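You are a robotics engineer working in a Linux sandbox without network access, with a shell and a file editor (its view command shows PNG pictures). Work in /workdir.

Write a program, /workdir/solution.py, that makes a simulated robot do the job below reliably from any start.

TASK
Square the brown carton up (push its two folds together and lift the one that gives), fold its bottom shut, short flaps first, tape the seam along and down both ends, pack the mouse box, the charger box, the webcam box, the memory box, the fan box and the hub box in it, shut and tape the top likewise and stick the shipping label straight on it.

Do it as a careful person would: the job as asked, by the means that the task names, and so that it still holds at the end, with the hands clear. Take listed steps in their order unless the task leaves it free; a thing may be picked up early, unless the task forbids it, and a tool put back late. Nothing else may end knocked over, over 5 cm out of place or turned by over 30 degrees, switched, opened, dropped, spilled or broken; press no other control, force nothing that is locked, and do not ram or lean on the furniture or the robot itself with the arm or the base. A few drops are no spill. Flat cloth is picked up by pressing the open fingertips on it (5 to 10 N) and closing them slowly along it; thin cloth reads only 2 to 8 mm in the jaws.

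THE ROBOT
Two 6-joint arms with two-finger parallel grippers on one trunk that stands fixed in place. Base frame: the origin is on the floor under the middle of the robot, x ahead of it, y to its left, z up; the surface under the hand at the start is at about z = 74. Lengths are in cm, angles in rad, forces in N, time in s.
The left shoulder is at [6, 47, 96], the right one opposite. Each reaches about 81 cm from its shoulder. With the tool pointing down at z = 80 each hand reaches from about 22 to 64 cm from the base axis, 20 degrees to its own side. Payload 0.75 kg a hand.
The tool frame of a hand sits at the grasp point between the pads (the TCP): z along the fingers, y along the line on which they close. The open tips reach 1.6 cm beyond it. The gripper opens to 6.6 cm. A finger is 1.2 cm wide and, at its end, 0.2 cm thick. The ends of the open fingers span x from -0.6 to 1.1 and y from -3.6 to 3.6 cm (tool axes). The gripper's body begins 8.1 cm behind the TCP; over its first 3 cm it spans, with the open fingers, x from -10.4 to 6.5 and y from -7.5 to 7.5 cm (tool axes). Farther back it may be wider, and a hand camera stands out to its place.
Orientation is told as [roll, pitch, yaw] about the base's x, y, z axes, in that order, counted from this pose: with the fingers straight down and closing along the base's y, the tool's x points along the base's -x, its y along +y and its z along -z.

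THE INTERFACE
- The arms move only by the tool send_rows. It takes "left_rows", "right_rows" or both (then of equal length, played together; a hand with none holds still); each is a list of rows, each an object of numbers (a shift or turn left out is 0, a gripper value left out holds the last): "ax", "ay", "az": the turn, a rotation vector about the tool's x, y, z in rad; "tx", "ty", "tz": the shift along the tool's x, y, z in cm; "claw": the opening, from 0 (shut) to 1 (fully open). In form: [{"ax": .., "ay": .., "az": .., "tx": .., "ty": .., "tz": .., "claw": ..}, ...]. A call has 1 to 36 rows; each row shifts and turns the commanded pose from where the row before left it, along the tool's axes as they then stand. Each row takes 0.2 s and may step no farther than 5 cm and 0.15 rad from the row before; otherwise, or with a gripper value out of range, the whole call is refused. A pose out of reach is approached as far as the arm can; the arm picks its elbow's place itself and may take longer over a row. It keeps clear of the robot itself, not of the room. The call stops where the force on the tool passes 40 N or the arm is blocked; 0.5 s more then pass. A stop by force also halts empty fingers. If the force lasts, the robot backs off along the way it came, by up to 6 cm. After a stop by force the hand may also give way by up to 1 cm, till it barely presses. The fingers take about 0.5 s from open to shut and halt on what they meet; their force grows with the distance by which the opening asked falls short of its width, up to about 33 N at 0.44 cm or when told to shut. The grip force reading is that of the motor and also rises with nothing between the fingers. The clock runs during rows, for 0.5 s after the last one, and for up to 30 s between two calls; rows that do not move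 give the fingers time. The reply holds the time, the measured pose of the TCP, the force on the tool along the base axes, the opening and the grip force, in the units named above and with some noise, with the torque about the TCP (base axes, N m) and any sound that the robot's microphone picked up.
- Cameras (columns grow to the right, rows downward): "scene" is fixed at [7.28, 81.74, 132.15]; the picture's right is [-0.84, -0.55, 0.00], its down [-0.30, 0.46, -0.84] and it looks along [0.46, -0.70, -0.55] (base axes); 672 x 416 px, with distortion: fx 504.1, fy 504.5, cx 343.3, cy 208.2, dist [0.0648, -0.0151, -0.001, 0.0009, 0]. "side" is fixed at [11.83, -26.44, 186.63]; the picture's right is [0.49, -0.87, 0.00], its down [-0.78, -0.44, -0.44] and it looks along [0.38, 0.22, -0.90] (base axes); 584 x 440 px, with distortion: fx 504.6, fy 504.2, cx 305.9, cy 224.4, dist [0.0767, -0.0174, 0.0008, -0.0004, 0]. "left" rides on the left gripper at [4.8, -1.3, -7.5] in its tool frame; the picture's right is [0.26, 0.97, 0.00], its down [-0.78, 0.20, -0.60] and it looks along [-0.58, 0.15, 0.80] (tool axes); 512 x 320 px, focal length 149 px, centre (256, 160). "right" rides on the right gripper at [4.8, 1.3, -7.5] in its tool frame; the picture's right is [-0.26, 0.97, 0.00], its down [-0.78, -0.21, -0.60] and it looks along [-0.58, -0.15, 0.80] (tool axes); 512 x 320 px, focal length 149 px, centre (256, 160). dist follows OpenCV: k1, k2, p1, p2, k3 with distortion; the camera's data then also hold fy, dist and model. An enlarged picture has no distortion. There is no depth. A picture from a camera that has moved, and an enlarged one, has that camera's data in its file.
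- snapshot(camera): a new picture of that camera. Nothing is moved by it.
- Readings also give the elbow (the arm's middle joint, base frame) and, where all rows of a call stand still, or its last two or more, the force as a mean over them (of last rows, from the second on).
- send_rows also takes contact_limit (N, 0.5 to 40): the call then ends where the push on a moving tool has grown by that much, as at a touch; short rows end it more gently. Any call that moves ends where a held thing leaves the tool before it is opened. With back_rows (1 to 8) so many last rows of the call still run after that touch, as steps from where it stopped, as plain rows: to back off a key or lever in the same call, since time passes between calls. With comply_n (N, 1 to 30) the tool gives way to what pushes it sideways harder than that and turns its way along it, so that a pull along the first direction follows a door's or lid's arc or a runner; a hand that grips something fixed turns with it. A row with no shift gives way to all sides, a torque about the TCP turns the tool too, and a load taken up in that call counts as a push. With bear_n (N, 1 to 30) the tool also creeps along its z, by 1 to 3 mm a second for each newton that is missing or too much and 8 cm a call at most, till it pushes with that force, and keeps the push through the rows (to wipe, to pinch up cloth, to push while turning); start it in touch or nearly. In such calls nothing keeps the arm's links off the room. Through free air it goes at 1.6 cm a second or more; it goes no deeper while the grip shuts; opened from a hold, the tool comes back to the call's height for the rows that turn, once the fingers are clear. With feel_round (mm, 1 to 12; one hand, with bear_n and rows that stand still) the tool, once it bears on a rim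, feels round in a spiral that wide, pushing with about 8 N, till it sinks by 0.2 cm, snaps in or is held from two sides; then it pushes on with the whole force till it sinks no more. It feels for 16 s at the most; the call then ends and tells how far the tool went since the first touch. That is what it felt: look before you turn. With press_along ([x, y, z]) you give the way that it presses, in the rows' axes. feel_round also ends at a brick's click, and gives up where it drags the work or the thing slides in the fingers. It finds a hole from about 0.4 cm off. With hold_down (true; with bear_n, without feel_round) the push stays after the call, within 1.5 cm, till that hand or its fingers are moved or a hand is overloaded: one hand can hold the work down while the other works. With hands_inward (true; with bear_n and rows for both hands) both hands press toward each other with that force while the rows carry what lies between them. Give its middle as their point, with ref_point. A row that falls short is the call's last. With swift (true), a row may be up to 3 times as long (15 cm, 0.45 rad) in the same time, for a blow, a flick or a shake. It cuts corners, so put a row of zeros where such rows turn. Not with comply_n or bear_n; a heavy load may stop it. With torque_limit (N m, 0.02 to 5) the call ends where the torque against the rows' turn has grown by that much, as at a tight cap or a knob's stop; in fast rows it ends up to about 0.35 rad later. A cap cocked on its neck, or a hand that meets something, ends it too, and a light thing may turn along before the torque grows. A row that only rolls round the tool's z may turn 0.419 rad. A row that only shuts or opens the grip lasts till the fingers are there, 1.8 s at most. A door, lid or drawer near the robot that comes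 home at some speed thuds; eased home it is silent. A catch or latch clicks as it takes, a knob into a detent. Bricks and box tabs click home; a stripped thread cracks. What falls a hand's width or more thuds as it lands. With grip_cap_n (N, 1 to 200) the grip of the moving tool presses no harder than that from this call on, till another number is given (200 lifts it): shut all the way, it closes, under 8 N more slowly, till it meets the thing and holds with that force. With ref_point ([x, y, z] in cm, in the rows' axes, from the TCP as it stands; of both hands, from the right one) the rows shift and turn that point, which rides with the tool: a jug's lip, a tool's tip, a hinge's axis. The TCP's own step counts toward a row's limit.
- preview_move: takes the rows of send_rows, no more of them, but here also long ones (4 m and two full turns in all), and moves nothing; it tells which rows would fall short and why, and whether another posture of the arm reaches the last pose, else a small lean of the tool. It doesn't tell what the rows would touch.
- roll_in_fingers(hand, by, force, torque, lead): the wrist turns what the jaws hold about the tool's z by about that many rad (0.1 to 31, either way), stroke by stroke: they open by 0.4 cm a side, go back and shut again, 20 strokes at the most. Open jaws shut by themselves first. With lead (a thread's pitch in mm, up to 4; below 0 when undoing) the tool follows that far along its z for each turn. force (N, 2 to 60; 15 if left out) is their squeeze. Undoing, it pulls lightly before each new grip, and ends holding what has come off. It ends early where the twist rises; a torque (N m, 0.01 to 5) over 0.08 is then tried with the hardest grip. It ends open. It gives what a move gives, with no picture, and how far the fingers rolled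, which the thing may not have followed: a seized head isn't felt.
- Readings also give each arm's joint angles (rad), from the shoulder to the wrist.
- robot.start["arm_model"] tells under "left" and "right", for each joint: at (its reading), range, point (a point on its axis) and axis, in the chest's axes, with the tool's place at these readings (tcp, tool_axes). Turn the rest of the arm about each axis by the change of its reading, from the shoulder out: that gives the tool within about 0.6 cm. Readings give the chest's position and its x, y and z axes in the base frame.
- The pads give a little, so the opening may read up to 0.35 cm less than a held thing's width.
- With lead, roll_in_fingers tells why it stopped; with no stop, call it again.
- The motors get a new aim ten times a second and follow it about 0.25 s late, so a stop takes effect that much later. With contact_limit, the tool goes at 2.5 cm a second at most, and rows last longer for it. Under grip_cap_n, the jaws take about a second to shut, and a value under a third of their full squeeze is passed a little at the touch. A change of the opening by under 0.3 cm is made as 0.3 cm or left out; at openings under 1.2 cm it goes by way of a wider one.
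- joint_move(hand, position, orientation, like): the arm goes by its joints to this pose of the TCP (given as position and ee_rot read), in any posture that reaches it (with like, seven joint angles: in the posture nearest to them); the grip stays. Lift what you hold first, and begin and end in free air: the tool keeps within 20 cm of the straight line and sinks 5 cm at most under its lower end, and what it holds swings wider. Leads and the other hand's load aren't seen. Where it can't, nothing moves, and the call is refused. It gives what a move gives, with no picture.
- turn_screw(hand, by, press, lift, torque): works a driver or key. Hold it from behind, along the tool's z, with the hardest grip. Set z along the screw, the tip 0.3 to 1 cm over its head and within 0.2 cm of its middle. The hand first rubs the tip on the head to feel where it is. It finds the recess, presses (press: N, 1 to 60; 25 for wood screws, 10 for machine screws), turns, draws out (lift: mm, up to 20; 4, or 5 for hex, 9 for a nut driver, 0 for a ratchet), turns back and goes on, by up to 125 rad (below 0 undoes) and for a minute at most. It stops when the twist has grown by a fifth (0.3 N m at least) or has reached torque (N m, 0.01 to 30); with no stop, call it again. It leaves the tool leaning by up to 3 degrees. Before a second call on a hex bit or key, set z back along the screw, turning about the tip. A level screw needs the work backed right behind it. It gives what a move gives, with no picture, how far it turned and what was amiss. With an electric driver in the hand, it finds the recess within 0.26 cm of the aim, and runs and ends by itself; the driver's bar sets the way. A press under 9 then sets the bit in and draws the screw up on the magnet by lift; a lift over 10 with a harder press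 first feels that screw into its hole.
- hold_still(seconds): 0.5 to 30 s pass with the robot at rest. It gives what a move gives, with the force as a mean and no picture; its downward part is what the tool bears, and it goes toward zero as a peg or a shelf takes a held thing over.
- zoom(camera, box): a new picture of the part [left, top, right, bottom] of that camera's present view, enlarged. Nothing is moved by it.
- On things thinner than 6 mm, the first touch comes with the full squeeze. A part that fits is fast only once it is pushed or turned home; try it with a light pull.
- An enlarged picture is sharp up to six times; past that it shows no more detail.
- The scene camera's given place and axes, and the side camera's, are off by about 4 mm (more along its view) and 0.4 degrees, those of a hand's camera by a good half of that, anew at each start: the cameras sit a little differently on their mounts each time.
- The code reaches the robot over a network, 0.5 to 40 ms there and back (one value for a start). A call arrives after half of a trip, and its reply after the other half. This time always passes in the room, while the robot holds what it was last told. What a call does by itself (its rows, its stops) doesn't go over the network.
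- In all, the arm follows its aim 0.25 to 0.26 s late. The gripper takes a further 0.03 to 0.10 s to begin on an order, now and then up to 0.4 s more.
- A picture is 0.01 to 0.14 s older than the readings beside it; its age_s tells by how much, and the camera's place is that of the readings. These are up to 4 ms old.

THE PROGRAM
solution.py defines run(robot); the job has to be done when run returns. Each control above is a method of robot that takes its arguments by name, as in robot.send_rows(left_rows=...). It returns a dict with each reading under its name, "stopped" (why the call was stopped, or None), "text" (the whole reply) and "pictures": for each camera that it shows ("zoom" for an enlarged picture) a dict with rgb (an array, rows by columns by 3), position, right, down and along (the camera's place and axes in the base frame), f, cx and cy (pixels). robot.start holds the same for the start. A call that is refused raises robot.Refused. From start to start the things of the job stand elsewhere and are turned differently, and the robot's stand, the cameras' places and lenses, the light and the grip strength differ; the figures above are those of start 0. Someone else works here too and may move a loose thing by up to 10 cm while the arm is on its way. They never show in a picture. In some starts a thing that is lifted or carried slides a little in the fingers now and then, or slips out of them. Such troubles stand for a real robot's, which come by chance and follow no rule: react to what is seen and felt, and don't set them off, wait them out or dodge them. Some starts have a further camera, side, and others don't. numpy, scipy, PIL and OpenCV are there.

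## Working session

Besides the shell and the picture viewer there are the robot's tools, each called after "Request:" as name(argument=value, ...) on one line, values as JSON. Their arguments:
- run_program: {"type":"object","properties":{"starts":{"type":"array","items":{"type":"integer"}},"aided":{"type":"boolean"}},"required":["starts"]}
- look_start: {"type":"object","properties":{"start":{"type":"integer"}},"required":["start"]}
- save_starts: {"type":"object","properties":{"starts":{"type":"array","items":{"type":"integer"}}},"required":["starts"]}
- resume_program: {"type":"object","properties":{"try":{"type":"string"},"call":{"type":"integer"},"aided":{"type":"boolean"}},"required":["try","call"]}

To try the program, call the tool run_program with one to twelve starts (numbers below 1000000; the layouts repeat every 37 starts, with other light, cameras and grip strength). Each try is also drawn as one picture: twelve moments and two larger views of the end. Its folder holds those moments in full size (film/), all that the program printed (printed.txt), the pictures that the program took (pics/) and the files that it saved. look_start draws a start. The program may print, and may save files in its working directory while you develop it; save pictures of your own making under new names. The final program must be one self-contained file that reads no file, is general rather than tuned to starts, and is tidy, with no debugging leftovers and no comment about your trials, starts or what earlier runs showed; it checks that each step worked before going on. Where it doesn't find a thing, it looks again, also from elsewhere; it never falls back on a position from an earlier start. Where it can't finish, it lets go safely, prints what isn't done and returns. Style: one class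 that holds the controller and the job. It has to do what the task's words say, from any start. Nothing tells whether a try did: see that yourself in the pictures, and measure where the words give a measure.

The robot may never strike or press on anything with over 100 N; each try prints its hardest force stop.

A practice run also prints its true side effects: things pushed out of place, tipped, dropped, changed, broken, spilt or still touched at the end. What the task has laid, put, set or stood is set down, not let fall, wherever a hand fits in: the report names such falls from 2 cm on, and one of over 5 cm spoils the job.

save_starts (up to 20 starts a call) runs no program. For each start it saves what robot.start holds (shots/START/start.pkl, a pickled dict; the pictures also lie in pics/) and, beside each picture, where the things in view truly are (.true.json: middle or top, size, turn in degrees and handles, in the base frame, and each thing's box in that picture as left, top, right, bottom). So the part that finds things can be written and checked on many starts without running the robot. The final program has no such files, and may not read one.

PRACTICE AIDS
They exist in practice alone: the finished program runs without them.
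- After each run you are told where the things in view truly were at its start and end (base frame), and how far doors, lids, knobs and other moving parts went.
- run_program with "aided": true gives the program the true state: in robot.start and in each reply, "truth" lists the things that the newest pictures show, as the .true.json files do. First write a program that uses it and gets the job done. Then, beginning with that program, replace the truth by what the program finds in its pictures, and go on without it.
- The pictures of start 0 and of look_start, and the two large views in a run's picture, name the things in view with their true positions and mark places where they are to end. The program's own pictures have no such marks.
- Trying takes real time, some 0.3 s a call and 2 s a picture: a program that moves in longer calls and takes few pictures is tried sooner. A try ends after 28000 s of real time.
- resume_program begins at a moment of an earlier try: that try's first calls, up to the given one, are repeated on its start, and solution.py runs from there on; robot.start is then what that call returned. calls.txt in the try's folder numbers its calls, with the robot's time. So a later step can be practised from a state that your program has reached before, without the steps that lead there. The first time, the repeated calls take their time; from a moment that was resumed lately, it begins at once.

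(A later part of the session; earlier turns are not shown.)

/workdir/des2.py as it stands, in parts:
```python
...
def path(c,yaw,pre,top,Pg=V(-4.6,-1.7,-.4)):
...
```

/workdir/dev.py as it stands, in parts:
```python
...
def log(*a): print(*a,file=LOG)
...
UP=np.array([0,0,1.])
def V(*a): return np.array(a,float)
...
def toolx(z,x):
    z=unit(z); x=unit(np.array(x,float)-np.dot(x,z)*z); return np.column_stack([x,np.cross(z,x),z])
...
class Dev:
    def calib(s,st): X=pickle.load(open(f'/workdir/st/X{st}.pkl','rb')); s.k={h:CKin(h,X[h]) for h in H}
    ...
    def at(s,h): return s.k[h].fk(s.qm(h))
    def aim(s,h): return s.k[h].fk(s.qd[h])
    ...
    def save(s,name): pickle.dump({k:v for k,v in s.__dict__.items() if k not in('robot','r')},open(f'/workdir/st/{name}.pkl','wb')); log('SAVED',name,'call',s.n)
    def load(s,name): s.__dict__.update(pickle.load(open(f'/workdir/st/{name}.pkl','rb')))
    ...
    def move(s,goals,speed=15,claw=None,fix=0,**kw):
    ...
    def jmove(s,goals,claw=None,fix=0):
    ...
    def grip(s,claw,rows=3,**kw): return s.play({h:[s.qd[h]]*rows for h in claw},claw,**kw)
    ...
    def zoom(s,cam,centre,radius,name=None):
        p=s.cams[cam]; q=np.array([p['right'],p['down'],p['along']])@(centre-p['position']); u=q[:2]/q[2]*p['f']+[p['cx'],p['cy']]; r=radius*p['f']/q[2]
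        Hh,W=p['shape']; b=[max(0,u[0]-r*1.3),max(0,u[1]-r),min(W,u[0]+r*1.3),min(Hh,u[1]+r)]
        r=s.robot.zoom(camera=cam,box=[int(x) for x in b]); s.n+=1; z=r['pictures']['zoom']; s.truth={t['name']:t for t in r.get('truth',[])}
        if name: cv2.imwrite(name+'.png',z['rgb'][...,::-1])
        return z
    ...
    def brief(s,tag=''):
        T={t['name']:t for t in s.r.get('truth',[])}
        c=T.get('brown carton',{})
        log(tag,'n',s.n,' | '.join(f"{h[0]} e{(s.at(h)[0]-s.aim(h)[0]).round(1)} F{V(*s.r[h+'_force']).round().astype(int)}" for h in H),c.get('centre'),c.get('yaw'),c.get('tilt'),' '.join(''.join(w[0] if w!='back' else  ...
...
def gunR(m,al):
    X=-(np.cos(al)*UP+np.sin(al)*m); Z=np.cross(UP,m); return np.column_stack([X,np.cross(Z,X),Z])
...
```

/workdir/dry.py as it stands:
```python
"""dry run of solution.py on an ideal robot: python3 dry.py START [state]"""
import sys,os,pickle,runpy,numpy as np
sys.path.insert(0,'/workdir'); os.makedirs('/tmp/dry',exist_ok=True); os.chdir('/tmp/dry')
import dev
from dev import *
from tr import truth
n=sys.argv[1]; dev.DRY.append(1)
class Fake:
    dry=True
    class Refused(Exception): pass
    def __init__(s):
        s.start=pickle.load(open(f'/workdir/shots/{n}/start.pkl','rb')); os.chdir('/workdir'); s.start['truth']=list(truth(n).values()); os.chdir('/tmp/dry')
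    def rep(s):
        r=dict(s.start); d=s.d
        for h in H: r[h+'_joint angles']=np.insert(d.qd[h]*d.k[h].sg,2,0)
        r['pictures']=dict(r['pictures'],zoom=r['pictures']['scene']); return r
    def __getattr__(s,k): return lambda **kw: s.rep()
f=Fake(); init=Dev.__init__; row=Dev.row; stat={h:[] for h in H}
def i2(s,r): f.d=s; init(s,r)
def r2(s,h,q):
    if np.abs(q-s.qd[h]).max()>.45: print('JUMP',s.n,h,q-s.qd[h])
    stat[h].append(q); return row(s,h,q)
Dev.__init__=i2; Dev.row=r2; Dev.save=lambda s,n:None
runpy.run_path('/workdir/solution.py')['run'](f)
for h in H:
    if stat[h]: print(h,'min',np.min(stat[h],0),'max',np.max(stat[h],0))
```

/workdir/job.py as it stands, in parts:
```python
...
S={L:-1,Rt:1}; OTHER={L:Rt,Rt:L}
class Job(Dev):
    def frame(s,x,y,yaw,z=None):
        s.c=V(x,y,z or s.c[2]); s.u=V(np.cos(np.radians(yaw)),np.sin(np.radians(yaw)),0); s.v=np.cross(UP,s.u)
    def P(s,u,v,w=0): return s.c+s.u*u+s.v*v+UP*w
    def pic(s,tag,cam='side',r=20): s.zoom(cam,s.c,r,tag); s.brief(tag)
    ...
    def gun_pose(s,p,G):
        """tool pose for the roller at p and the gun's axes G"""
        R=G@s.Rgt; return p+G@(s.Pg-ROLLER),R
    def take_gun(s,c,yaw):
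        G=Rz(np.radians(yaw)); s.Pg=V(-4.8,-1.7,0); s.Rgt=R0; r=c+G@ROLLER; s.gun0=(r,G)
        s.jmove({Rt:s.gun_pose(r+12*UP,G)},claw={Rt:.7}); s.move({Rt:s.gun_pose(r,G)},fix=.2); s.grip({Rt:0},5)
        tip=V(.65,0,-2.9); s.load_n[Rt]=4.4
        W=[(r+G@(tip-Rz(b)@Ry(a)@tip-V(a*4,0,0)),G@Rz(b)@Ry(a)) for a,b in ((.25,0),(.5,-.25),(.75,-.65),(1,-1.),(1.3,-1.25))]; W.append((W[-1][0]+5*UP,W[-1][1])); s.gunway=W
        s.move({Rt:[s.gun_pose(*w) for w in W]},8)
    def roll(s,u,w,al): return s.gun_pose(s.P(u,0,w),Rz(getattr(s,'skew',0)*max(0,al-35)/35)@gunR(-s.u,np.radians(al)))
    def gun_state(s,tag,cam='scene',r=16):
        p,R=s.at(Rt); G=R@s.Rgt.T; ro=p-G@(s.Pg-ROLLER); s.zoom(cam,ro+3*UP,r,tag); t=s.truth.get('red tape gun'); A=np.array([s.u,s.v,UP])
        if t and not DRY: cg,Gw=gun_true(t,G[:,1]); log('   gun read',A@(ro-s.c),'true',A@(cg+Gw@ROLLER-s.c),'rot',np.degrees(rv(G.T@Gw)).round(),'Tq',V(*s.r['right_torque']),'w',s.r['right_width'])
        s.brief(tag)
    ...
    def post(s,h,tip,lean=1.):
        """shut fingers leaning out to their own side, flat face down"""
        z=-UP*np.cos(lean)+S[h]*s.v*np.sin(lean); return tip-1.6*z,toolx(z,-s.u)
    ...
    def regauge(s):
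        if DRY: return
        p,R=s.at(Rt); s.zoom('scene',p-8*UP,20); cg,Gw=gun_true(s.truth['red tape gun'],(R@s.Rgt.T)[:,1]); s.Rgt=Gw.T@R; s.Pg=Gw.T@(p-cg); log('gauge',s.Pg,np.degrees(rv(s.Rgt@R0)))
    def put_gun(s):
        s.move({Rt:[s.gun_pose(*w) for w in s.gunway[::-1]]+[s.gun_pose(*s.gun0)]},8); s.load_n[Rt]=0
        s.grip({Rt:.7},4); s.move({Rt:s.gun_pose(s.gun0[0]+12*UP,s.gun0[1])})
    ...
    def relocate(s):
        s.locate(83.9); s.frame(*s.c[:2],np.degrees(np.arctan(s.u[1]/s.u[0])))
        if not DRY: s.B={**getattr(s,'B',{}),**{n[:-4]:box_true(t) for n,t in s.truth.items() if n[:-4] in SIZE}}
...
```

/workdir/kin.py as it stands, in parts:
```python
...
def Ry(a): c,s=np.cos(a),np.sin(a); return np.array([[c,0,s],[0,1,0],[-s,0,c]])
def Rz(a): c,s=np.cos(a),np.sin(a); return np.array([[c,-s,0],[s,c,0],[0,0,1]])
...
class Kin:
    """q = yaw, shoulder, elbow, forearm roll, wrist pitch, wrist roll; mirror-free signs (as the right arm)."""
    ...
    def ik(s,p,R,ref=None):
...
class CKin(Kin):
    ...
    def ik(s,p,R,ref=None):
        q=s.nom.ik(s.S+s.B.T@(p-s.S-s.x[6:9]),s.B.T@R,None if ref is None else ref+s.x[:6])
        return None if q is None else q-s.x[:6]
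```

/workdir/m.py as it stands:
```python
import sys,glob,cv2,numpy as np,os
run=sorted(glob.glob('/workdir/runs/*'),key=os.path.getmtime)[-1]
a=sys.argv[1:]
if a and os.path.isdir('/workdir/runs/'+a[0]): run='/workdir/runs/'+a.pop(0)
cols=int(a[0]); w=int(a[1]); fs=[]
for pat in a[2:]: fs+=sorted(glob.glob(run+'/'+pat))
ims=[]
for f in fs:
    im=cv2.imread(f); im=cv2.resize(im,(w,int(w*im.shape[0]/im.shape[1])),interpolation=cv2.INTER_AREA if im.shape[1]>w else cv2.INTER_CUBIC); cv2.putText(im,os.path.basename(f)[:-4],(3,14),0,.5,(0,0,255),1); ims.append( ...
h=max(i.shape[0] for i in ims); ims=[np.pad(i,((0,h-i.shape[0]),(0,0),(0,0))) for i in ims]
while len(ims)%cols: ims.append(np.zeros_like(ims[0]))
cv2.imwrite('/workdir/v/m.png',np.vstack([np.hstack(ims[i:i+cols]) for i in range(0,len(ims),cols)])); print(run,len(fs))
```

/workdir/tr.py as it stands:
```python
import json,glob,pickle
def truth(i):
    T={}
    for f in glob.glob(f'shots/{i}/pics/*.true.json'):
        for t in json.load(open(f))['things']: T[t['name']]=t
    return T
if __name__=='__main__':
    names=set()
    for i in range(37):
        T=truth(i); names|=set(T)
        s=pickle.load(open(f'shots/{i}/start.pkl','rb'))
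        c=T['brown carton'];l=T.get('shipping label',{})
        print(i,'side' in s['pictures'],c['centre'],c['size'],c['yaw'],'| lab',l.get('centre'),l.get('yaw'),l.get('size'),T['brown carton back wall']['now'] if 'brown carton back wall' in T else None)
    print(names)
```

View /workdir/v/m.png

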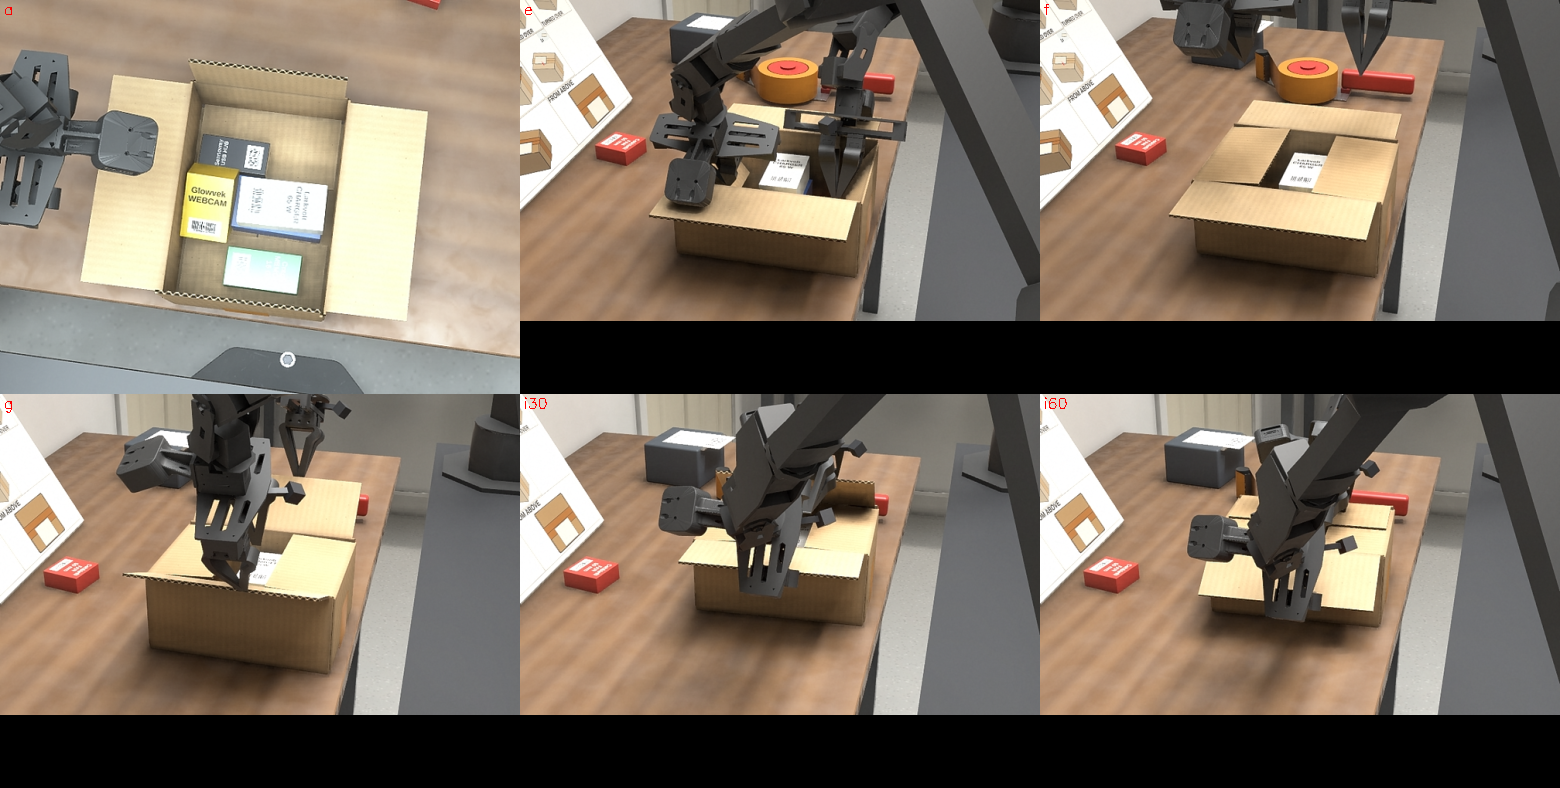

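```bash
cd /workdir
cat >> job.py <<'E'
    def edge(s,h,a,out=0,up=0):
        lean=np.interp(a,(-90,-60,-30),(.8,.58,.4)); a=np.radians(a); b=lean-.26
        return s.post(h,s.P(-2,-S[h]*(7.85+out-8.1*np.sin(a)+.3-3*np.sin(b)),.4+8.1*np.cos(a)-3*np.cos(b)+up),lean)
    def shut_top(s):
        def lf(h,a,r,out=0,up=0): a=np.radians(a); return s.post(h,s.P(-2,-S[h]*(7.85+out-r*np.sin(a)+.3*np.cos(a)),.4+r*np.cos(a)+.35*np.sin(a)+up))
        s.jmove({h:s.edge(h,-90,4,12) for h in H},claw={h:0 for h in H})
        s.move({h:[s.edge(h,-90,3)] for h in H},10,fix=.2)
        s.move({h:[s.edge(h,a) for a in (-90,-75,-60,-45,-30)] for h in H},5); s.pic('g','scene')
        s.move({h:[s.edge(h,a) for a in (-15,0)] for h in H},5); s.pic('h','scene')
        A=(5,15,30,45,60,75,90)
        s.move({L:[lf(L,a,5+a/90,up=-a/120) for a in A],Rt:[lf(Rt,a,5-a/200,up=-a/50) for a in A]},6); s.brief('l1')
        s.move({L:[lf(L,90,7.5,up=-.3),lf(L,90,9.2,up=-.3)]},3); s.brief('l2')
        s.move({L:lf(L,90,9.2,up=-2.3),Rt:lf(Rt,90,4.5,up=1)},3)
        s.move({Rt:lf(Rt,90,4.5,up=8,out=12)}); s.pic('l4')
    def tape(d,z):
        d.zoom('side',V(42,-42,76),20); t=d.truth.get('red tape gun',{'centre':[42.6,-42.5,76.9],'yaw':-3}); d.take_gun(V(*t['centre']),t['yaw']); d.relocate(); d.c[2]=z; d.skew=.06
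        d.move({Rt:[d.gun_pose(V(50,-24,92),gunR(-d.u,.17)),d.roll(13.8,3,10)]},10); d.regauge(); d.move({Rt:d.roll(13.8,3,10)},fix=.2); d.gun_state('0',r=9); d.save('u5')
        d.move({Rt:d.roll(13.3,-5,10)},6)
        d.move({Rt:d.roll(7.8,-5,-3)},2); d.gun_state('a',r=9)
        d.move({Rt:d.roll(7.8,-.3,-3)},2); d.gun_state('b',r=9)
        d.move({Rt:[d.roll(12.5,-.3,8),d.roll(12.5,2.2,10),d.roll(8.5,2.2,10)]},4)
        d.move({Rt:d.roll(8.5,-.7,10)},2.5); d.gun_state('c',r=9)
        d.move({Rt:d.roll(12.5,-.7,10)},2.5); d.gun_state('d',r=9)
        d.move({Rt:[d.roll(12.5,2.2,10),d.roll(8.5,2.2,10)]},4)
        d.move({Rt:[d.roll(8.5,-.7,10),d.roll(5,-.7,10)]},2.5); d.gun_state('e',r=9)
        d.move({L:[d.post(L,d.P(-2,-1.3,1.5)),d.post(L,d.P(-2,5.5,1.5)),d.post(L,d.P(-2,5.5,-2))]},7)
        d.move({Rt:d.roll(-10.5,-.7,10)},4); d.save('u6')
        d.move({Rt:[d.roll(-11,.5,10),d.roll(-12.5,1,10),d.roll(-14,1,15)]},2.5); d.move({Rt:[d.roll(-14,0,35),d.roll(-13,-.7,68)]},8)
        d.move({Rt:d.roll(-9.3,0,68)},2.5); d.gun_state('f',r=9)
        d.move({Rt:d.roll(-9.3,2.5,68)},2.5); d.gun_state('g2',r=9)
        d.move({Rt:d.roll(-9.3,-1.5,68)},2.5); d.gun_state('h2',r=9)
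        d.move({Rt:d.roll(-14,-3,55)},2.5); d.regauge(); d.move({Rt:d.roll(-16,-4.5,35)},5)
        d.move({Rt:d.roll(-17,9,20)},6); log([l for l in d.r['text'].split('\n') if 'heard' in l]); d.gun_state('j',r=12)
        d.move({L:d.post(L,d.P(-2,16,8))})
        d.move({Rt:d.gun_pose(V(40,-30,98),gunR(-d.u,.17))},12); d.regauge(); d.put_gun(); d.pic('k',r=16); d.pic('l','scene',16)
E
cat > solution.py <<'E'
import sys; sys.path.insert(0,'/workdir')
from job import *
def run(robot):
    d=Job(robot); d.load('u3c'); d.calib(4); d.relocate()
    d.shut_top(); d.save('u4'); d.tape(84.55); d.save('u7')
    d.zoom('side',V(64,-56,81),9,'lab'); d.zoom('scene',V(64,-56,80),9,'lab2'); log(d.truth.get('shipping label'))
E
python3 dry.py 4; cat /tmp/dry/log.txt | tail -2
```

```text
left min [-0.89  0.09  1.51 -1.86  0.53 -0.75] max [-0.35  0.7   2.14 -0.4   1.05  2.23]
right min [-0.27 -0.35  0.94 -0.09  0.57 -1.13] max [1.48 0.93 2.64 2.88 2.03 1.66]
l n 445 l e[0. 0. 0.] F[0 0 0] | r e[0. 0. 0.] F[0 0 1] [44.5, 1.3, 74.2] -91.0 0 kbf=0 ktf=0 kw=178 fbf=0 lbf=0 ltf=0 lw=2
{'name': 'shipping label', 'centre': [64.2, -56.7, 81.5], 'size': [7.6, 11.4, 0.0], 'yaw': -97.0, 'tilt': 0, 'foot_top_z': [81.4, 81.6]}
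```

Request:
resume_program(try="064_start4", call=389, aided=true)

```text
start 4: the program ran to its end; ended at 890 s after 67 calls; force stops 0; side effects: none; picture: runs/065_start4/film.png
truly, at the start (base frame, cm): brown carton middle [44.5, 1.3, 74.2], turned -91.0 degrees; mouse box middle [33.2, 18.3, 75.9], turned -71.0 degrees; brown carton inside top [40.0, 1.3, 82.3], turned -91.0 degrees; charger box middle [42.4, 34.0, 75.7], turned -69.0 degrees; webcam box middle [63.4, 16.1, 76.3], turned -46.0 degrees; memory box middle [45.3, 21.3, 75.0], turned 156.0 degrees; fan box middle [65.4, -11.1, 75.2], turned 79.0 degrees; hub box middle [55.2, 27.7, 75.2], turned -3.0 degrees; shipping label middle [64.2, -56.7, 81.5], turned -97.0 degrees; brown carton back bottom flap middle [35.2, -14.6, 75.1], turned to 0.0 degrees (shut 90.0, open 0.0); brown carton back wall middle [44.3, -14.7, 75.1], turned to 178.0 degrees (shut 90.0, open 0.0); brown carton front bottom flap middle [35.3, 1.4, 74.2], turned to 0.0 degrees (shut 90.0, open 0.0); brown carton left bottom flap middle [35.8, 4.4, 74.8], turned to 0.0 degrees (shut 90.0, open 0.0); brown carton left wall middle [44.5, 4.3, 74.8], turned to 2.0 degrees (shut 90.0, open 0.0); brown carton back top flap middle [53.4, -14.8, 75.1], turned to 0.0 degrees (shut 90.0, open 0.0); brown carton left top flap middle [53.3, 4.2, 74.8], turned to 0.0 degrees (shut 90.0, open 0.0)
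truly, at the end (base frame, cm): brown carton middle [36.4, -13.1, 79.2], turned 178.0 degrees; mouse box middle [36.6, -7.2, 76.2], turned 177.0 degrees; brown carton inside top [36.6, -5.0, 74.8], turned 178.0 degrees; charger box middle [36.5, -7.6, 79.8], turned 179.0 degrees; webcam box middle [36.4, 0.2, 77.9], turned -93.0 degrees; memory box middle [29.9, -6.0, 75.7], turned 178.0 degrees; fan box middle [65.4, -11.1, 75.2], turned 79.0 degrees; hub box middle [42.1, -1.7, 75.9], turned -4.0 degrees; shipping label middle [64.2, -56.7, 81.5], turned -97.0 degrees; red tape gun middle [42.8, -42.5, 76.9], turned -1.0 degrees; brown carton back top flap middle [36.8, -0.9, 84.3], turned to 90.3 degrees (shut 90.0, open 0.0); brown carton back wall middle [36.9, 3.2, 79.2], turned to 90.0 degrees (shut 90.0, open 0.0); brown carton right top flap middle [29.5, -4.8, 83.9], turned to 90.0 degrees (shut 90.0, open 0.0); brown carton left top flap middle [43.8, -5.2, 83.9], turned to 90.0 degrees (shut 90.0, open 0.0); brown carton front top flap middle [36.5, -9.1, 84.3], turned to 90.2 degrees (shut 90.0, open 0.0); brown carton back bottom flap middle [36.8, -0.9, 74.2], turned to 90.0 degrees (shut 90.0, open 0.0)
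truly, parts that move: brown carton back bottom flap turns from 90 (shut) to 0 (open) degrees: 0 at the start, 0 to 90 on the way, 90 at the end; brown carton back wall turns from 90 (shut) to 0 (open) degrees: 178 at the start, 90 to 178 on the way, 90 at the end; brown carton front bottom flap turns from 90 (shut) to 0 (open) degrees: 0 at the start, 0 to 90.1 on the way, 90 at the end; brown carton left bottom flap turns from 90 (shut) to 0 (open) degrees: 0 at the start, 0 to 89.8 on the way, 89.7 at the end; brown carton left wall turns from 90 (shut) to 0 (open) degrees: 2 at the start, 2 to 90 on the way, 90 at the end; brown carton back top flap turns from 90 (shut) to 0 (open) degrees: 0 at the start, -150.8 to 90.3 on the way, 90.3 at the end; brown carton left top flap turns from 90 (shut) to 0 (open) degrees: 0 at the start, 0 to 141.9 on the way, 90 at the end; brown carton right top flap turns from 90 (shut) to 0 (open) degrees: -0 at the start, -0 to 145.9 on the way, 90 at the end
```

```bash
cd /workdir; ./lg | cut -c1-150; python3 m.py 4 400 'g.png' 'l4.png' 'b.png' 'e.png' 'h2.png' 'j.png' 'k.png' 'l.png' 'lab.png' 'lab2.png'
```

```text
frame [36.7 -5.9 83.9] -180.0
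g n 395 l e[ 0.2  0.3 -0. ] F[-3  9  1] | r e[ 0.3 -0.2  0.1] F[-4 -6  1] [36.9, -14.1, 79.2] -180.0 90 kbf=90 ktf=-26 kw=90 fbf=90 ftf=-27 ltf=86 rtf
h n 397 l e[ 0.1  0.2 -0.1] F[-4  8  0] | r e[ 0.2 -0.4 -0.1] F[-5 -8  0] [36.9, -14.1, 79.2] -180.0 90 ktf=5 kw=90 fbf=90 ftf=3 ltf=86 rtf=88 rw=90
l1 n 398 l e[ 0.2 -0.2  0.5] F[-4  6  5] | r e[0.7 0.3 1.8] F[-5 -8 17] [36.9, -14.1, 79.2] -180.0 90 ktf=90 kw=90 fbf=90 ftf=90 ltf=90 rtf=90 rw=90
l2 n 399 l e[ 0.2 -0.1  0.3] F[-3  8  5] | r e[0.8 0.4 1.7] F[-5 -8 17] [36.9, -14.1, 79.2] -180.0 90 ktf=87 kw=90 fbf=90 ftf=90 ltf=90 rtf=90 rw=90
l4 n 402 l e[ 0.3 -0.8  2.1] F[-3  8 14] | r e[ 0.2 -0.   0. ] F[ 5  2 -2] [36.9, -14.1, 79.2] -180.0 90 ktf=88 kw=90 fbf=90 ftf=90 ltf=90 rtf=90 rw=9
SAVED u4 call 402
frame [36.9 -6.  83.9] -180.0
gauge [-5.42 -1.55 -0.1 ] [ 0.    0.23 -0.05]
   gun read [13.88  0.05  3.08] true [13.91 -0.03  3.03] rot [-0.  0. -0.] Tq [ 0.01  0.15 -0.19] w 2.18
0 n 417 l e[ 0.3 -0.9  2. ] F[-2  4 13] | r e[0.  0.1 0.1] F[-1  0 -7] [37.0, -14.1, 79.2] -180.0 90 ktf=88 kw=90 ftf=90 ltf=90 rtf=90 rw=90
SAVED u5 call 417
   gun read [ 9.58 -0.17 -4.8 ] true [12.51 -0.12 -5.21] rot [0. 0. 8.] Tq [-0.11 -0.89 -0.02] w 2.34
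a n 420 l e[ 0.3 -0.9  2.1] F[-2  5 14] | r e[ 0.4 -0.3  0.5] F[12  4 -7] [37.0, -14.2, 79.2] -180.0 90 ktf=88 kw=90 ftf=90 ltf=90 rtf=90 rw=90
   gun read [ 9.39 -0.24 -0.41] true [12.46  0.06 -1.  ] rot [0. 1. 8.] Tq [ 0.19 -0.73  0.14] w 2.38
b n 422 l e[ 0.3 -0.9  2.1] F[-2  5 14] | r e[ 0.5 -0.3  0.1] F[ 5  0 -9] [36.9, -14.2, 79.2] -180.0 90 ktf=88 kw=90 ftf=90 ltf=90 rtf=90 rw=90
   gun read [8.92 0.72 1.47] true [8.95 0.49 1.12] rot [ 0. -0. -0.] Tq [-0.27  0.07 -0.03] w 2.18
c n 425 l e[ 0.3 -0.9  2.1] F[-2  2 12] | r e[ 0.1 -0.1  2.2] F[-1 -1  8] [37.0, -14.2, 79.2] -180.0 90 ktf=90 kw=90 ftf=90 ltf=90 rtf=90 rw=90
   gun read [12.66 -0.08 -0.26] true [12.65 -0.32 -0.66] rot [ 0. -0. -0.] Tq [ 0.04  0.05 -0.01] w 2.18
d n 427 l e[ 0.3 -0.9  2.1] F[-1  4 13] | r e[ 0.1 -0.2  0.4] F[-7 -4 -3] [37.0, -14.2, 79.2] -180.0 90 ktf=90 kw=90 ftf=90 ltf=90 rtf=90 rw=90
   gun read [6.21 0.49 1.47] true [ 6.16 -0.08  1.08] rot [ 0. -1. -0.] Tq [-0.17 -0.14 -0.08] w 2.18
e n 430 l e[ 0.3 -0.9  2.1] F[ 0  3 13] | r e[ 0.6 -0.3  2.2] F[7 3 4] [37.0, -14.2, 79.2] -180.0 90 ktf=90 kw=90 ftf=90 ltf=90 rtf=90 rw=90
SAVED u6 call 432
   gun read [-10.41   0.36  -0.85] true [-12.46  -1.07  -4.11] rot [  0.  -4. -11.] Tq [ 0.13  0.96 -0.1 ] w 2.41
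f n 436 l e[ 0.1 -0.6  1.8] F[-3  6 16] | r e[-0.5  0.   0. ] F[ -6   0 -10] [37.0, -14.2, 79.2] -180.0 90 kbf=90 ktf=90 kw=90 ftf=90 ltf=90 rtf=90
   gun read [-10.19   0.23   1.53] true [-12.44  -1.09  -1.83] rot [  0.  -3. -11.] Tq [ 0.13  0.97 -0.08] w 2.44
g2 n 438 l e[ 0.1 -0.6  1.8] F[-4  7 16] | r e[-0.2 -0.  -0. ] F[ -4  -1 -10] [37.0, -14.2, 79.2] -180.0 90 kbf=90 ktf=90 kw=90 ftf=90 ltf=90 rtf=90
   gun read [-10.22   0.24  -2.19] true [-12.46  -1.04  -5.61] rot [  0.  -3. -12.] Tq [-0.26  0.94 -0.04] w 2.44
h2 n 440 l e[ 0.1 -0.6  1.9] F[-4  6 16] | r e[-0.2 -0.1  0.3] F[-6 -3  1] [37.0, -14.2, 79.2] -180.0 90 kbf=90 ktf=90 kw=90 ftf=90 ltf=90 rtf=90
gauge [-6.11 -1.42 -0.22] [-0.2   2.88  7.69]
['heard: snap']
   gun read [-17.01  -0.06   9.05] true [-16.46   0.02   9.13] rot [-0. -0.  1.] Tq [-0.07  0.21 -0.06] w 2.31
j n 445 l e[ 0.1 -0.6  1.9] F[-4  5 16] | r e[ 0.2 -0.1  0.1] F[ 0  1 -8] [37.0, -14.2, 79.2] -180.0 90 kbf=90 ktf=90 kw=90 ftf=90 ltf=90 rtf=90
gauge [-6.05 -1.54 -0.17] [-0.15  2.24  2.93]
k n 453 l e[-0.3  0.1 -0. ] F[ 2 -2 -2] | r e[ 0.1 -0.1 -0. ] F[-1  0 -4] [36.4, -13.1, 79.2] 178.0 90 kbf=90 ktf=90 kw=90 ftf=90 ltf=90 rtf=90
l n 454 l e[-0.3  0.1 -0. ] F[ 2 -2 -2] | r e[ 0.1 -0.1 -0. ] F[-1  0 -4] [36.4, -13.1, 79.2] 178.0 90 kbf=90 ktf=90 kw=90 ftf=90 ltf=90 rtf=90
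SAVED u7 call 454
{'name': 'shipping label', 'centre': [64.2, -56.7, 81.5], 'size': [7.6, 11.4, 0.0], 'yaw': -97.0, 'tilt': 0, 'foot_top_z': [81.4, 81.6]}
/workdir/runs/065_start4 10
```

View /workdir/v/m.png

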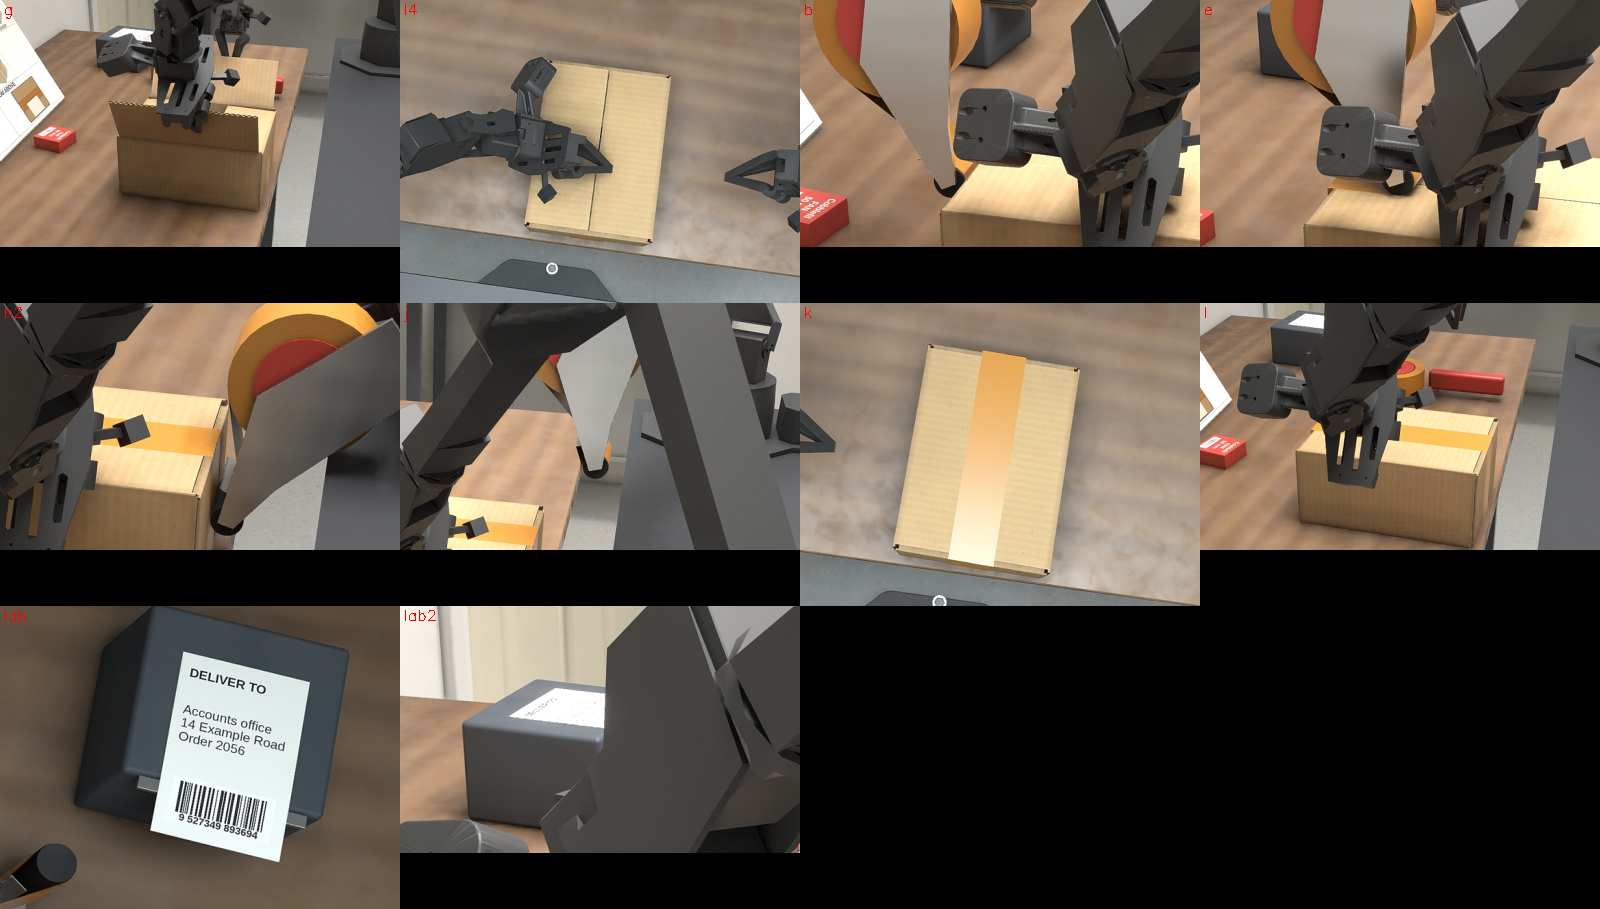

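```bash
cd /workdir
ls runs/065_start4 runs/065_start4/film; cat start0/pics/000_side.json | head -c 1500; ls start0/pics; python3 - <<'E'
import json,glob
for f in glob.glob('shots/4/pics/*.true.json'):
    j=json.load(open(f)); print(f,[k for k in j]); 
    for t in j['things']:
        if 'goal' in t['name'] or 'label' in t['name'] or 'inside' in t['name']: print(t)
    for k in j:
        if k!='things': print(k,str(j[k])[:600])
E
python3 m.py 032_start4 3 520 'c04.png' 'c07.png' 'c08.png'
```

```text
runs/065_start4:
0.png
a.png
b.png
c.png
calls.txt
d.png
e.png
f.png
film
film.png
g.png
g2.png
h.png
h2.png
j.png
k.png
l.png
l4.png
lab.png
lab2.png
log.txt
pics
printed.txt
solution.py

runs/065_start4/film:
00_584s.png
01_614s.png
02_649s.png
03_649s.png
04_684s.png
05_721s.png
06_760s.png
07_802s.png
08_844s.png
09_844s.png
10_890s.png
11_890s.png
{"position": [11.83, -26.44, 186.63], "right": [0.4941, -0.8694, 0.0], "down": [-0.7815, -0.4442, -0.4381], "along": [0.3809, 0.2165, -0.8989], "f": 504.6, "cx": 305.9, "cy": 224.4, "fy": 504.2, "dist": [0.0767, -0.0174, 0.0008, -0.0004, 0], "model": "radial", "age_s": 0.083}000_left.json
000_left.png
000_right.json
000_right.png
000_scene.json
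000_scene.png
000_side.json
000_side.png
shots/4/pics/000_side.true.json ['time_s', 'things']
{'name': 'brown carton inside', 'top': [40.0, 1.3, 82.3], 'size': [20.8, 14.8], 'yaw': -91.0}
{'name': 'shipping label', 'centre': [64.2, -56.7, 81.5], 'size': [7.6, 11.4, 0.0], 'yaw': -97.0, 'tilt': 0, 'foot_top_z': [81.4, 81.6], 'box': [500, 147, 536, 193]}
time_s 0.0
shots/4/pics/000_scene.true.json ['time_s', 'things']
{'name': 'brown carton inside', 'top': [40.0, 1.3, 82.3], 'size': [20.8, 14.8], 'yaw': -91.0}
{'name': 'shipping label', 'centre': [64.2, -56.7, 81.5], 'size': [7.6, 11.4, 0.0], 'yaw': -97.0, 'tilt': 0, 'foot_top_z': [81.4, 81.6], 'box': [277, 99, 325, 106]}
time_s 0.0
shots/4/pics/000_right.true.json ['time_s', 'things']
{'name': 'brown carton inside', 'top': [40.0, 1.3, 82.3], 'size': [20.8, 14.8], 'yaw': -91.0}
{'name': 'shipping label', 'centre': [64.2, -56.7, 81.5], 'size': [7.6, 11.4, 0.0], 'yaw': -97.0, 'tilt': 0, 'foot_top_z': [81.4, 81.6], 'box': [113, 226, 150, 249]}
time_s 0.0
shots/4/pics/000_left.true.json ['time_s', 'things']
{'name': 'brown carton inside', 'top': [40.0, 1.3, 82.3], 'size': [20.8, 14.8], 'yaw': -91.0}
{'name': 'shipping label', 'centre': [64.2, -56.7, 81.5], 'size': [7.6, 11.4, 0.0], 'yaw': -97.0, 'tilt': 0, 'foot_top_z': [81.4, 81.6]}
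time_s 0.0
/workdir/runs/032_start4 3
```

View /workdir/v/m.png

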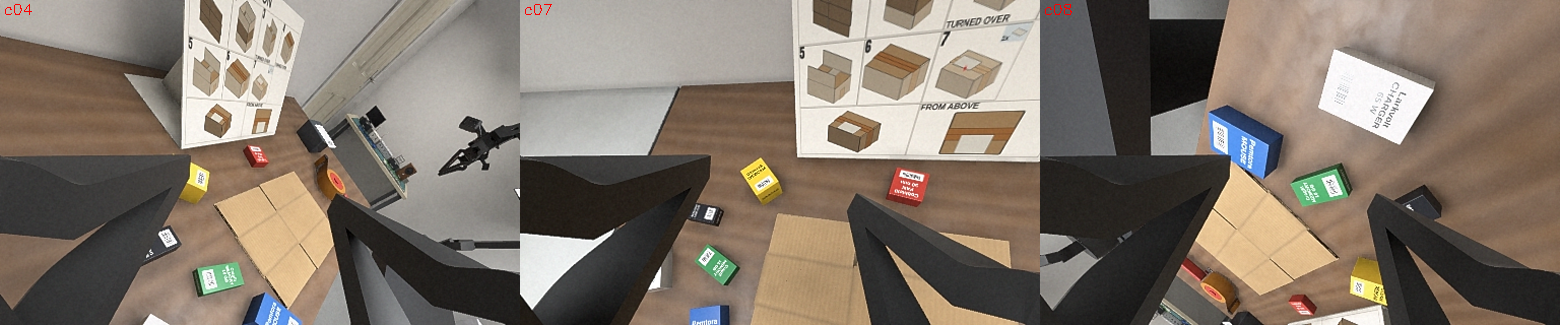

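```bash
cd /workdir && python3 - <<'E'
import cv2
im=cv2.imread('runs/065_start4/film.png'); print(im.shape); h=im.shape[0]; cv2.imwrite('v/m.png',im[int(h*.55):])
from tr import truth
for i in range(37):
    T=truth(i); l=T['shipping label']; print(i,l['centre'][:2],l['yaw'],end=' | ')
E
```

```text
(1000, 1280, 3)
0 [47.0, -50.6] -83.0 | 1 [49.6, -48.4] -85.0 | 2 [57.3, -41.5] -74.0 | 3 [61.4, -43.8] -104.0 | 4 [64.2, -56.7] -97.0 | 5 [48.9, -55.9] -86.0 | 6 [53.5, -37.5] -90.0 | 7 [61.9, -39.9] -82.0 | 8 [53.5, -42.5] -90.0 | 9 [47.3, -32.7] -85.0 | 10 [62.4, -37.4] -89.0 | 11 [53.5, -37.5] -90.0 | 12 [57.4, -37.9] -97.0 | 13 [53.5, -37.5] -90.0 | 14 [59.3, -50.2] -117.0 | 15 [55.5, -49.7] -103.0 | 16 [53.5, -37.5] -90.0 | 17 [57.7, -50.2] -95.0 | 18 [54.1, -50.1] -54.0 | 19 [43.7, -37.6] -109.0 | 20 [47.0, -41.0] -63.0 | 21 [62.7, -38.5] -101.0 | 22 [53.5, -52.5] -90.0 | 23 [54.4, -45.6] -67.0 | 24 [51.9, -41.0] -76.0 | 25 [59.0, -46.9] -102.0 | 26 [58.5, -42.5] -90.0 | 27 [54.1, -37.0] -103.0 | 28 [63.7, -44.0] -117.0 | 29 [37.5, -44.7] -105.0 | 30 [43.2, -32.7] -106.0 | 31 [47.4, -51.8] -118.0 | 32 [58.5, -37.5] -90.0 | 33 [53.5, -47.5] -90.0 | 34 [53.5, -37.5] -90.0 | 35 [54.6, -40.7] -92.0 | 36 [67.1, -38.8] -88.0 | 
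```

View /workdir/v/m.png

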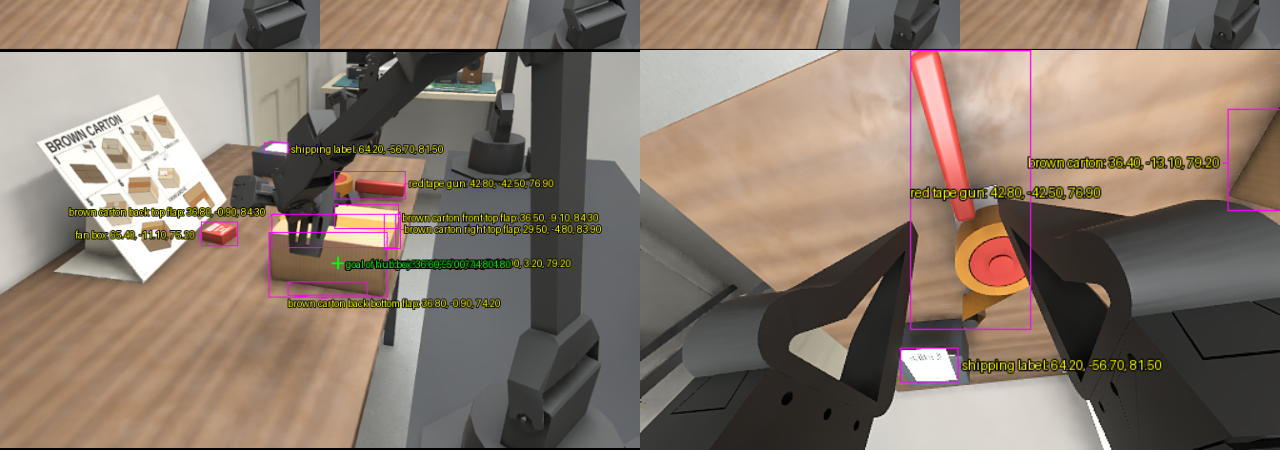

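```bash
cd /workdir && cat > solution.py <<'E'
import sys; sys.path.insert(0,'/workdir')
from job import *
def run(robot):
    d=Job(robot); d.load('u7'); d.calib(4)
    d.move({L:(d.aim(L)[0]+V(0,5,10),d.aim(L)[1])}); d.jmove({L:V(.3,-.4,1.95,0,1.6,0)})
    d.zoom('side',V(74,-8,82),9,'pl')
    c=V(64.2,-56.7,81.5); f=Rz(np.radians(-7))@V(1,0,0); n=np.cross(UP,f)
    def pose(tip,f,t): z=f*np.cos(t)-UP*np.sin(t); return tip-1.6*z,toolx(z,np.cross(UP,f))
    def pic(tag): d.zoom('scene',d.at(Rt)[0]+4*f,9,tag+'c'); d.zoom('side',d.at(Rt)[0]+4*f,9,tag+'s'); d.brief(tag); log('   ',d.r['right_width'],d.truth.get('shipping label'))
    tip=c-f*4.3; t=.6
    d.jmove({Rt:pose(tip-4*f+10*UP,f,t)},claw={Rt:.45}); d.move({Rt:pose(tip-3*f,f,t)},fix=.2); d.move({Rt:pose(tip,f,t)},5,fix=.15); pic('a'); d.save('l0')
    d.grip({Rt:0},6); pic('b')
    d.move({Rt:pose(tip+3*UP+f*.7,f,t)},3); pic('c')
    d.move({Rt:pose(tip+7*UP+f*2.5,f,t)},3); pic('d')
    d.move({Rt:pose(tip+13*UP+f*4,f,t)},3); pic('e'); d.save('l1')
    d.frame(36.6,-5,-2,84.55); f=d.u
    d.move({Rt:pose(d.P(-4.3,-4.1,13),f,t)},10); pic('f'); d.save('l2')
E
python3 dry.py 4; cat /tmp/dry/log.txt | tail -2
```

```text
JUMP 474 right [ 0.04 -0.04  0.05  1.49 -0.04 -1.47]
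JUMP 474 right [ 0.04 -0.04  0.05 -0.61 -0.03  0.63]
left min [-0.52 -0.4   1.95 -1.42  0.82  0.  ] max [0.3  0.12 2.1  0.   1.6  0.4 ]
right min [-0.16 -0.03  1.8   0.05 -1.17 -1.49] max [1.39 0.54 2.25 2.95 0.97 1.04]
f n 477 l e[0. 0. 0.] F[0 0 0] | r e[0. 0. 0.] F[0 0 1] [44.5, 1.3, 74.2] -91.0 0 kbf=0 ktf=0 kw=178 fbf=0 lbf=0 ltf=0 lw=2
    6.6 {'name': 'shipping label', 'centre': [64.2, -56.7, 81.5], 'size': [7.6, 11.4, 0.0], 'yaw': -97.0, 'tilt': 0, 'foot_top_z': [81.4, 81.6]}
```

```bash
cd /workdir && cat > t1.py <<'E'
from dev import *
from tr import truth
k=Kin(Rt)
def pose(tip,f,t,psi,sg): z=f*np.cos(t)-UP*np.sin(t); R=toolx(z,sg*np.cross(UP,f))@Ry(psi*sg); return tip-1.6*R[:,2],R
for t in (.6,.8):
  for psi in (-.5,0,.5):
    out=[]
    for i in range(37):
        l=truth(i)['shipping label']; f=Rz(np.radians(l['yaw']+90))@V(1,0,0); tip=V(*l['centre'])-4.3*f
        Q=[k.ik(*pose(tip+a*f+b*UP,f,t,psi,1)) for a,b in ((-3,0),(0,0),(2,6),(4,13))]
        out.append('x' if any(q is None for q in Q) else '%d'%min(9,min(q[4] for q in Q)*10))
    print(t,psi,''.join(out),[k.ik(*pose(V(32,-9,z),V(1,0,0),t,psi,1)) for z in (85,97)])
E
python3 t1.py
```

```text
0.6 -0.5 5659649689899999972949636989999987997 [array([ 1.36,  0.77,  1.43, -0.94,  1.54, -2.74]), array([ 1.36,  0.57,  1.35, -0.95,  1.7 , -2.97])]
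0.6 0 3123032013123242208744141215658520221 [array([ 1.36,  0.48,  1.94, -1.28,  1.  , -2.44]), array([ 1.36,  0.23,  1.85, -1.1 ,  1.13, -2.8 ])]
0.6 0.5 9883795765554525569293898462152457555 [array([ 1.21,  0.34,  2.32, -2.23,  0.7 , -1.69]), array([ 1.21, -0.01,  2.23, -1.64,  0.54, -2.39])]
0.8 -0.5 5659648678889898870949636879999986887 [array([ 1.31,  0.73,  1.39, -0.8 ,  1.5 , -2.93]), array([ 1.31,  0.56,  1.27, -0.8 ,  1.71, -3.14])]
0.8 0 2113032112123241206633131214546420211 [array([ 1.29,  0.42,  1.9 , -1.04,  0.89, -2.7 ]), array([ 1.29,  0.2 ,  1.77, -0.85,  1.1 , -3.04])]
0.8 0.5 8883795665554525569193797462150357555 [array([ 1.14,  0.27,  2.28, -2.12,  0.43, -1.78]), array([ 1.14, -0.04,  2.15, -1.11,  0.41, -2.87])]
```

```bash
cd /workdir && sed -i 's/    def pose(tip,f,t):.*/    def pose(tip,f,t,psi=-.5,sg=-1): z=f*np.cos(t)-UP*np.sin(t); R=toolx(z,sg*np.cross(UP,f))@Ry(psi*sg); return tip-1.6*R[:,2],R/' solution.py && python3 dry.py 4; cat /tmp/dry/log.txt | tail -2
```

```text
left min [-0.52 -0.4   1.95 -1.42  0.82  0.  ] max [0.3  0.12 2.1  0.   1.6  0.4 ]
right min [ 0.09  0.05  1.28 -2.05  0.67 -0.05] max [ 1.38  0.63  2.15 -0.2   1.75  0.7 ]
f n 477 l e[0. 0. 0.] F[0 0 0] | r e[0. 0. 0.] F[0 0 1] [44.5, 1.3, 74.2] -91.0 0 kbf=0 ktf=0 kw=178 fbf=0 lbf=0 ltf=0 lw=2
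    6.6 {'name': 'shipping label', 'centre': [64.2, -56.7, 81.5], 'size': [7.6, 11.4, 0.0], 'yaw': -97.0, 'tilt': 0, 'foot_top_z': [81.4, 81.6]}
```

Request:
resume_program(try="065_start4", call=454, aided=true)

```text
start 4: the program ran to its end; ended at 919 s after 26 calls; force stops 0; side effects: parcel label is still touched; picture: runs/066_start4/film.png
truly, at the start (base frame, cm): brown carton middle [44.5, 1.3, 74.2], turned -91.0 degrees; mouse box middle [33.2, 18.3, 75.9], turned -71.0 degrees; brown carton inside top [40.0, 1.3, 82.3], turned -91.0 degrees; charger box middle [42.4, 34.0, 75.7], turned -69.0 degrees; webcam box middle [63.4, 16.1, 76.3], turned -46.0 degrees; memory box middle [45.3, 21.3, 75.0], turned 156.0 degrees; fan box middle [65.4, -11.1, 75.2], turned 79.0 degrees; hub box middle [55.2, 27.7, 75.2], turned -3.0 degrees; shipping label middle [64.2, -56.7, 81.5], turned -97.0 degrees; brown carton back bottom flap middle [35.2, -14.6, 75.1], turned to 0.0 degrees (shut 90.0, open 0.0); brown carton back wall middle [44.3, -14.7, 75.1], turned to 178.0 degrees (shut 90.0, open 0.0); brown carton front bottom flap middle [35.3, 1.4, 74.2], turned to 0.0 degrees (shut 90.0, open 0.0); brown carton left bottom flap middle [35.8, 4.4, 74.8], turned to 0.0 degrees (shut 90.0, open 0.0); brown carton left wall middle [44.5, 4.3, 74.8], turned to 2.0 degrees (shut 90.0, open 0.0); brown carton back top flap middle [53.4, -14.8, 75.1], turned to 0.0 degrees (shut 90.0, open 0.0); brown carton left top flap middle [53.3, 4.2, 74.8], turned to 0.0 degrees (shut 90.0, open 0.0)
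truly, at the end (base frame, cm): brown carton middle [36.4, -13.1, 79.2], turned 178.0 degrees; mouse box middle [36.6, -7.2, 76.2], turned 177.0 degrees; charger box middle [36.5, -7.6, 79.8], turned 179.0 degrees; webcam box middle [36.4, 0.2, 77.9], turned -93.0 degrees; fan box middle [65.4, -11.1, 75.2], turned 79.0 degrees; hub box middle [42.1, -1.7, 75.9], turned -4.0 degrees; shipping label middle [35.2, -9.1, 94.0], turned -90.0 degrees; brown carton right top flap middle [29.5, -4.8, 83.9], turned to 90.0 degrees (shut 90.0, open 0.0); brown carton front top flap middle [36.5, -9.1, 84.3], turned to 90.2 degrees (shut 90.0, open 0.0); brown carton back top flap middle [36.8, -0.9, 84.3], turned to 90.3 degrees (shut 90.0, open 0.0); brown carton left top flap middle [43.8, -5.2, 83.9], turned to 90.0 degrees (shut 90.0, open 0.0); brown carton right wall middle [25.5, -4.6, 79.2], turned to 90.0 degrees (shut 90.0, open 0.0); brown carton back wall middle [36.9, 3.2, 79.2], turned to 90.0 degrees (shut 90.0, open 0.0); brown carton front bottom flap middle [36.5, -9.1, 74.2], turned to 90.0 degrees (shut 90.0, open 0.0); brown carton left wall middle [47.8, -5.3, 79.2], turned to 90.0 degrees (shut 90.0, open 0.0); brown carton back bottom flap middle [36.8, -0.9, 74.2], turned to 90.0 degrees (shut 90.0, open 0.0)
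truly, parts that move: brown carton back bottom flap turns from 90 (shut) to 0 (open) degrees: 0 at the start, 0 to 90 on the way, 90 at the end; brown carton back wall turns from 90 (shut) to 0 (open) degrees: 178 at the start, 90 to 178 on the way, 90 at the end; brown carton front bottom flap turns from 90 (shut) to 0 (open) degrees: 0 at the start, 0 to 90 on the way, 90 at the end; brown carton left bottom flap turns from 90 (shut) to 0 (open) degrees: 0 at the start, 0 to 89.7 on the way, 89.7 at the end; brown carton left wall turns from 90 (shut) to 0 (open) degrees: 2 at the start, 2 to 90 on the way, 90 at the end; brown carton back top flap turns from 90 (shut) to 0 (open) degrees: 0 at the start, -89.7 to 90.3 on the way, 90.3 at the end; brown carton left top flap turns from 90 (shut) to 0 (open) degrees: 0 at the start, 0 to 90 on the way, 90 at the end; brown carton front top flap turns from 90 (shut) to 0 (open) degrees: -89.5 at the start, -89.5 to 90.3 on the way, 90.2 at the end
```

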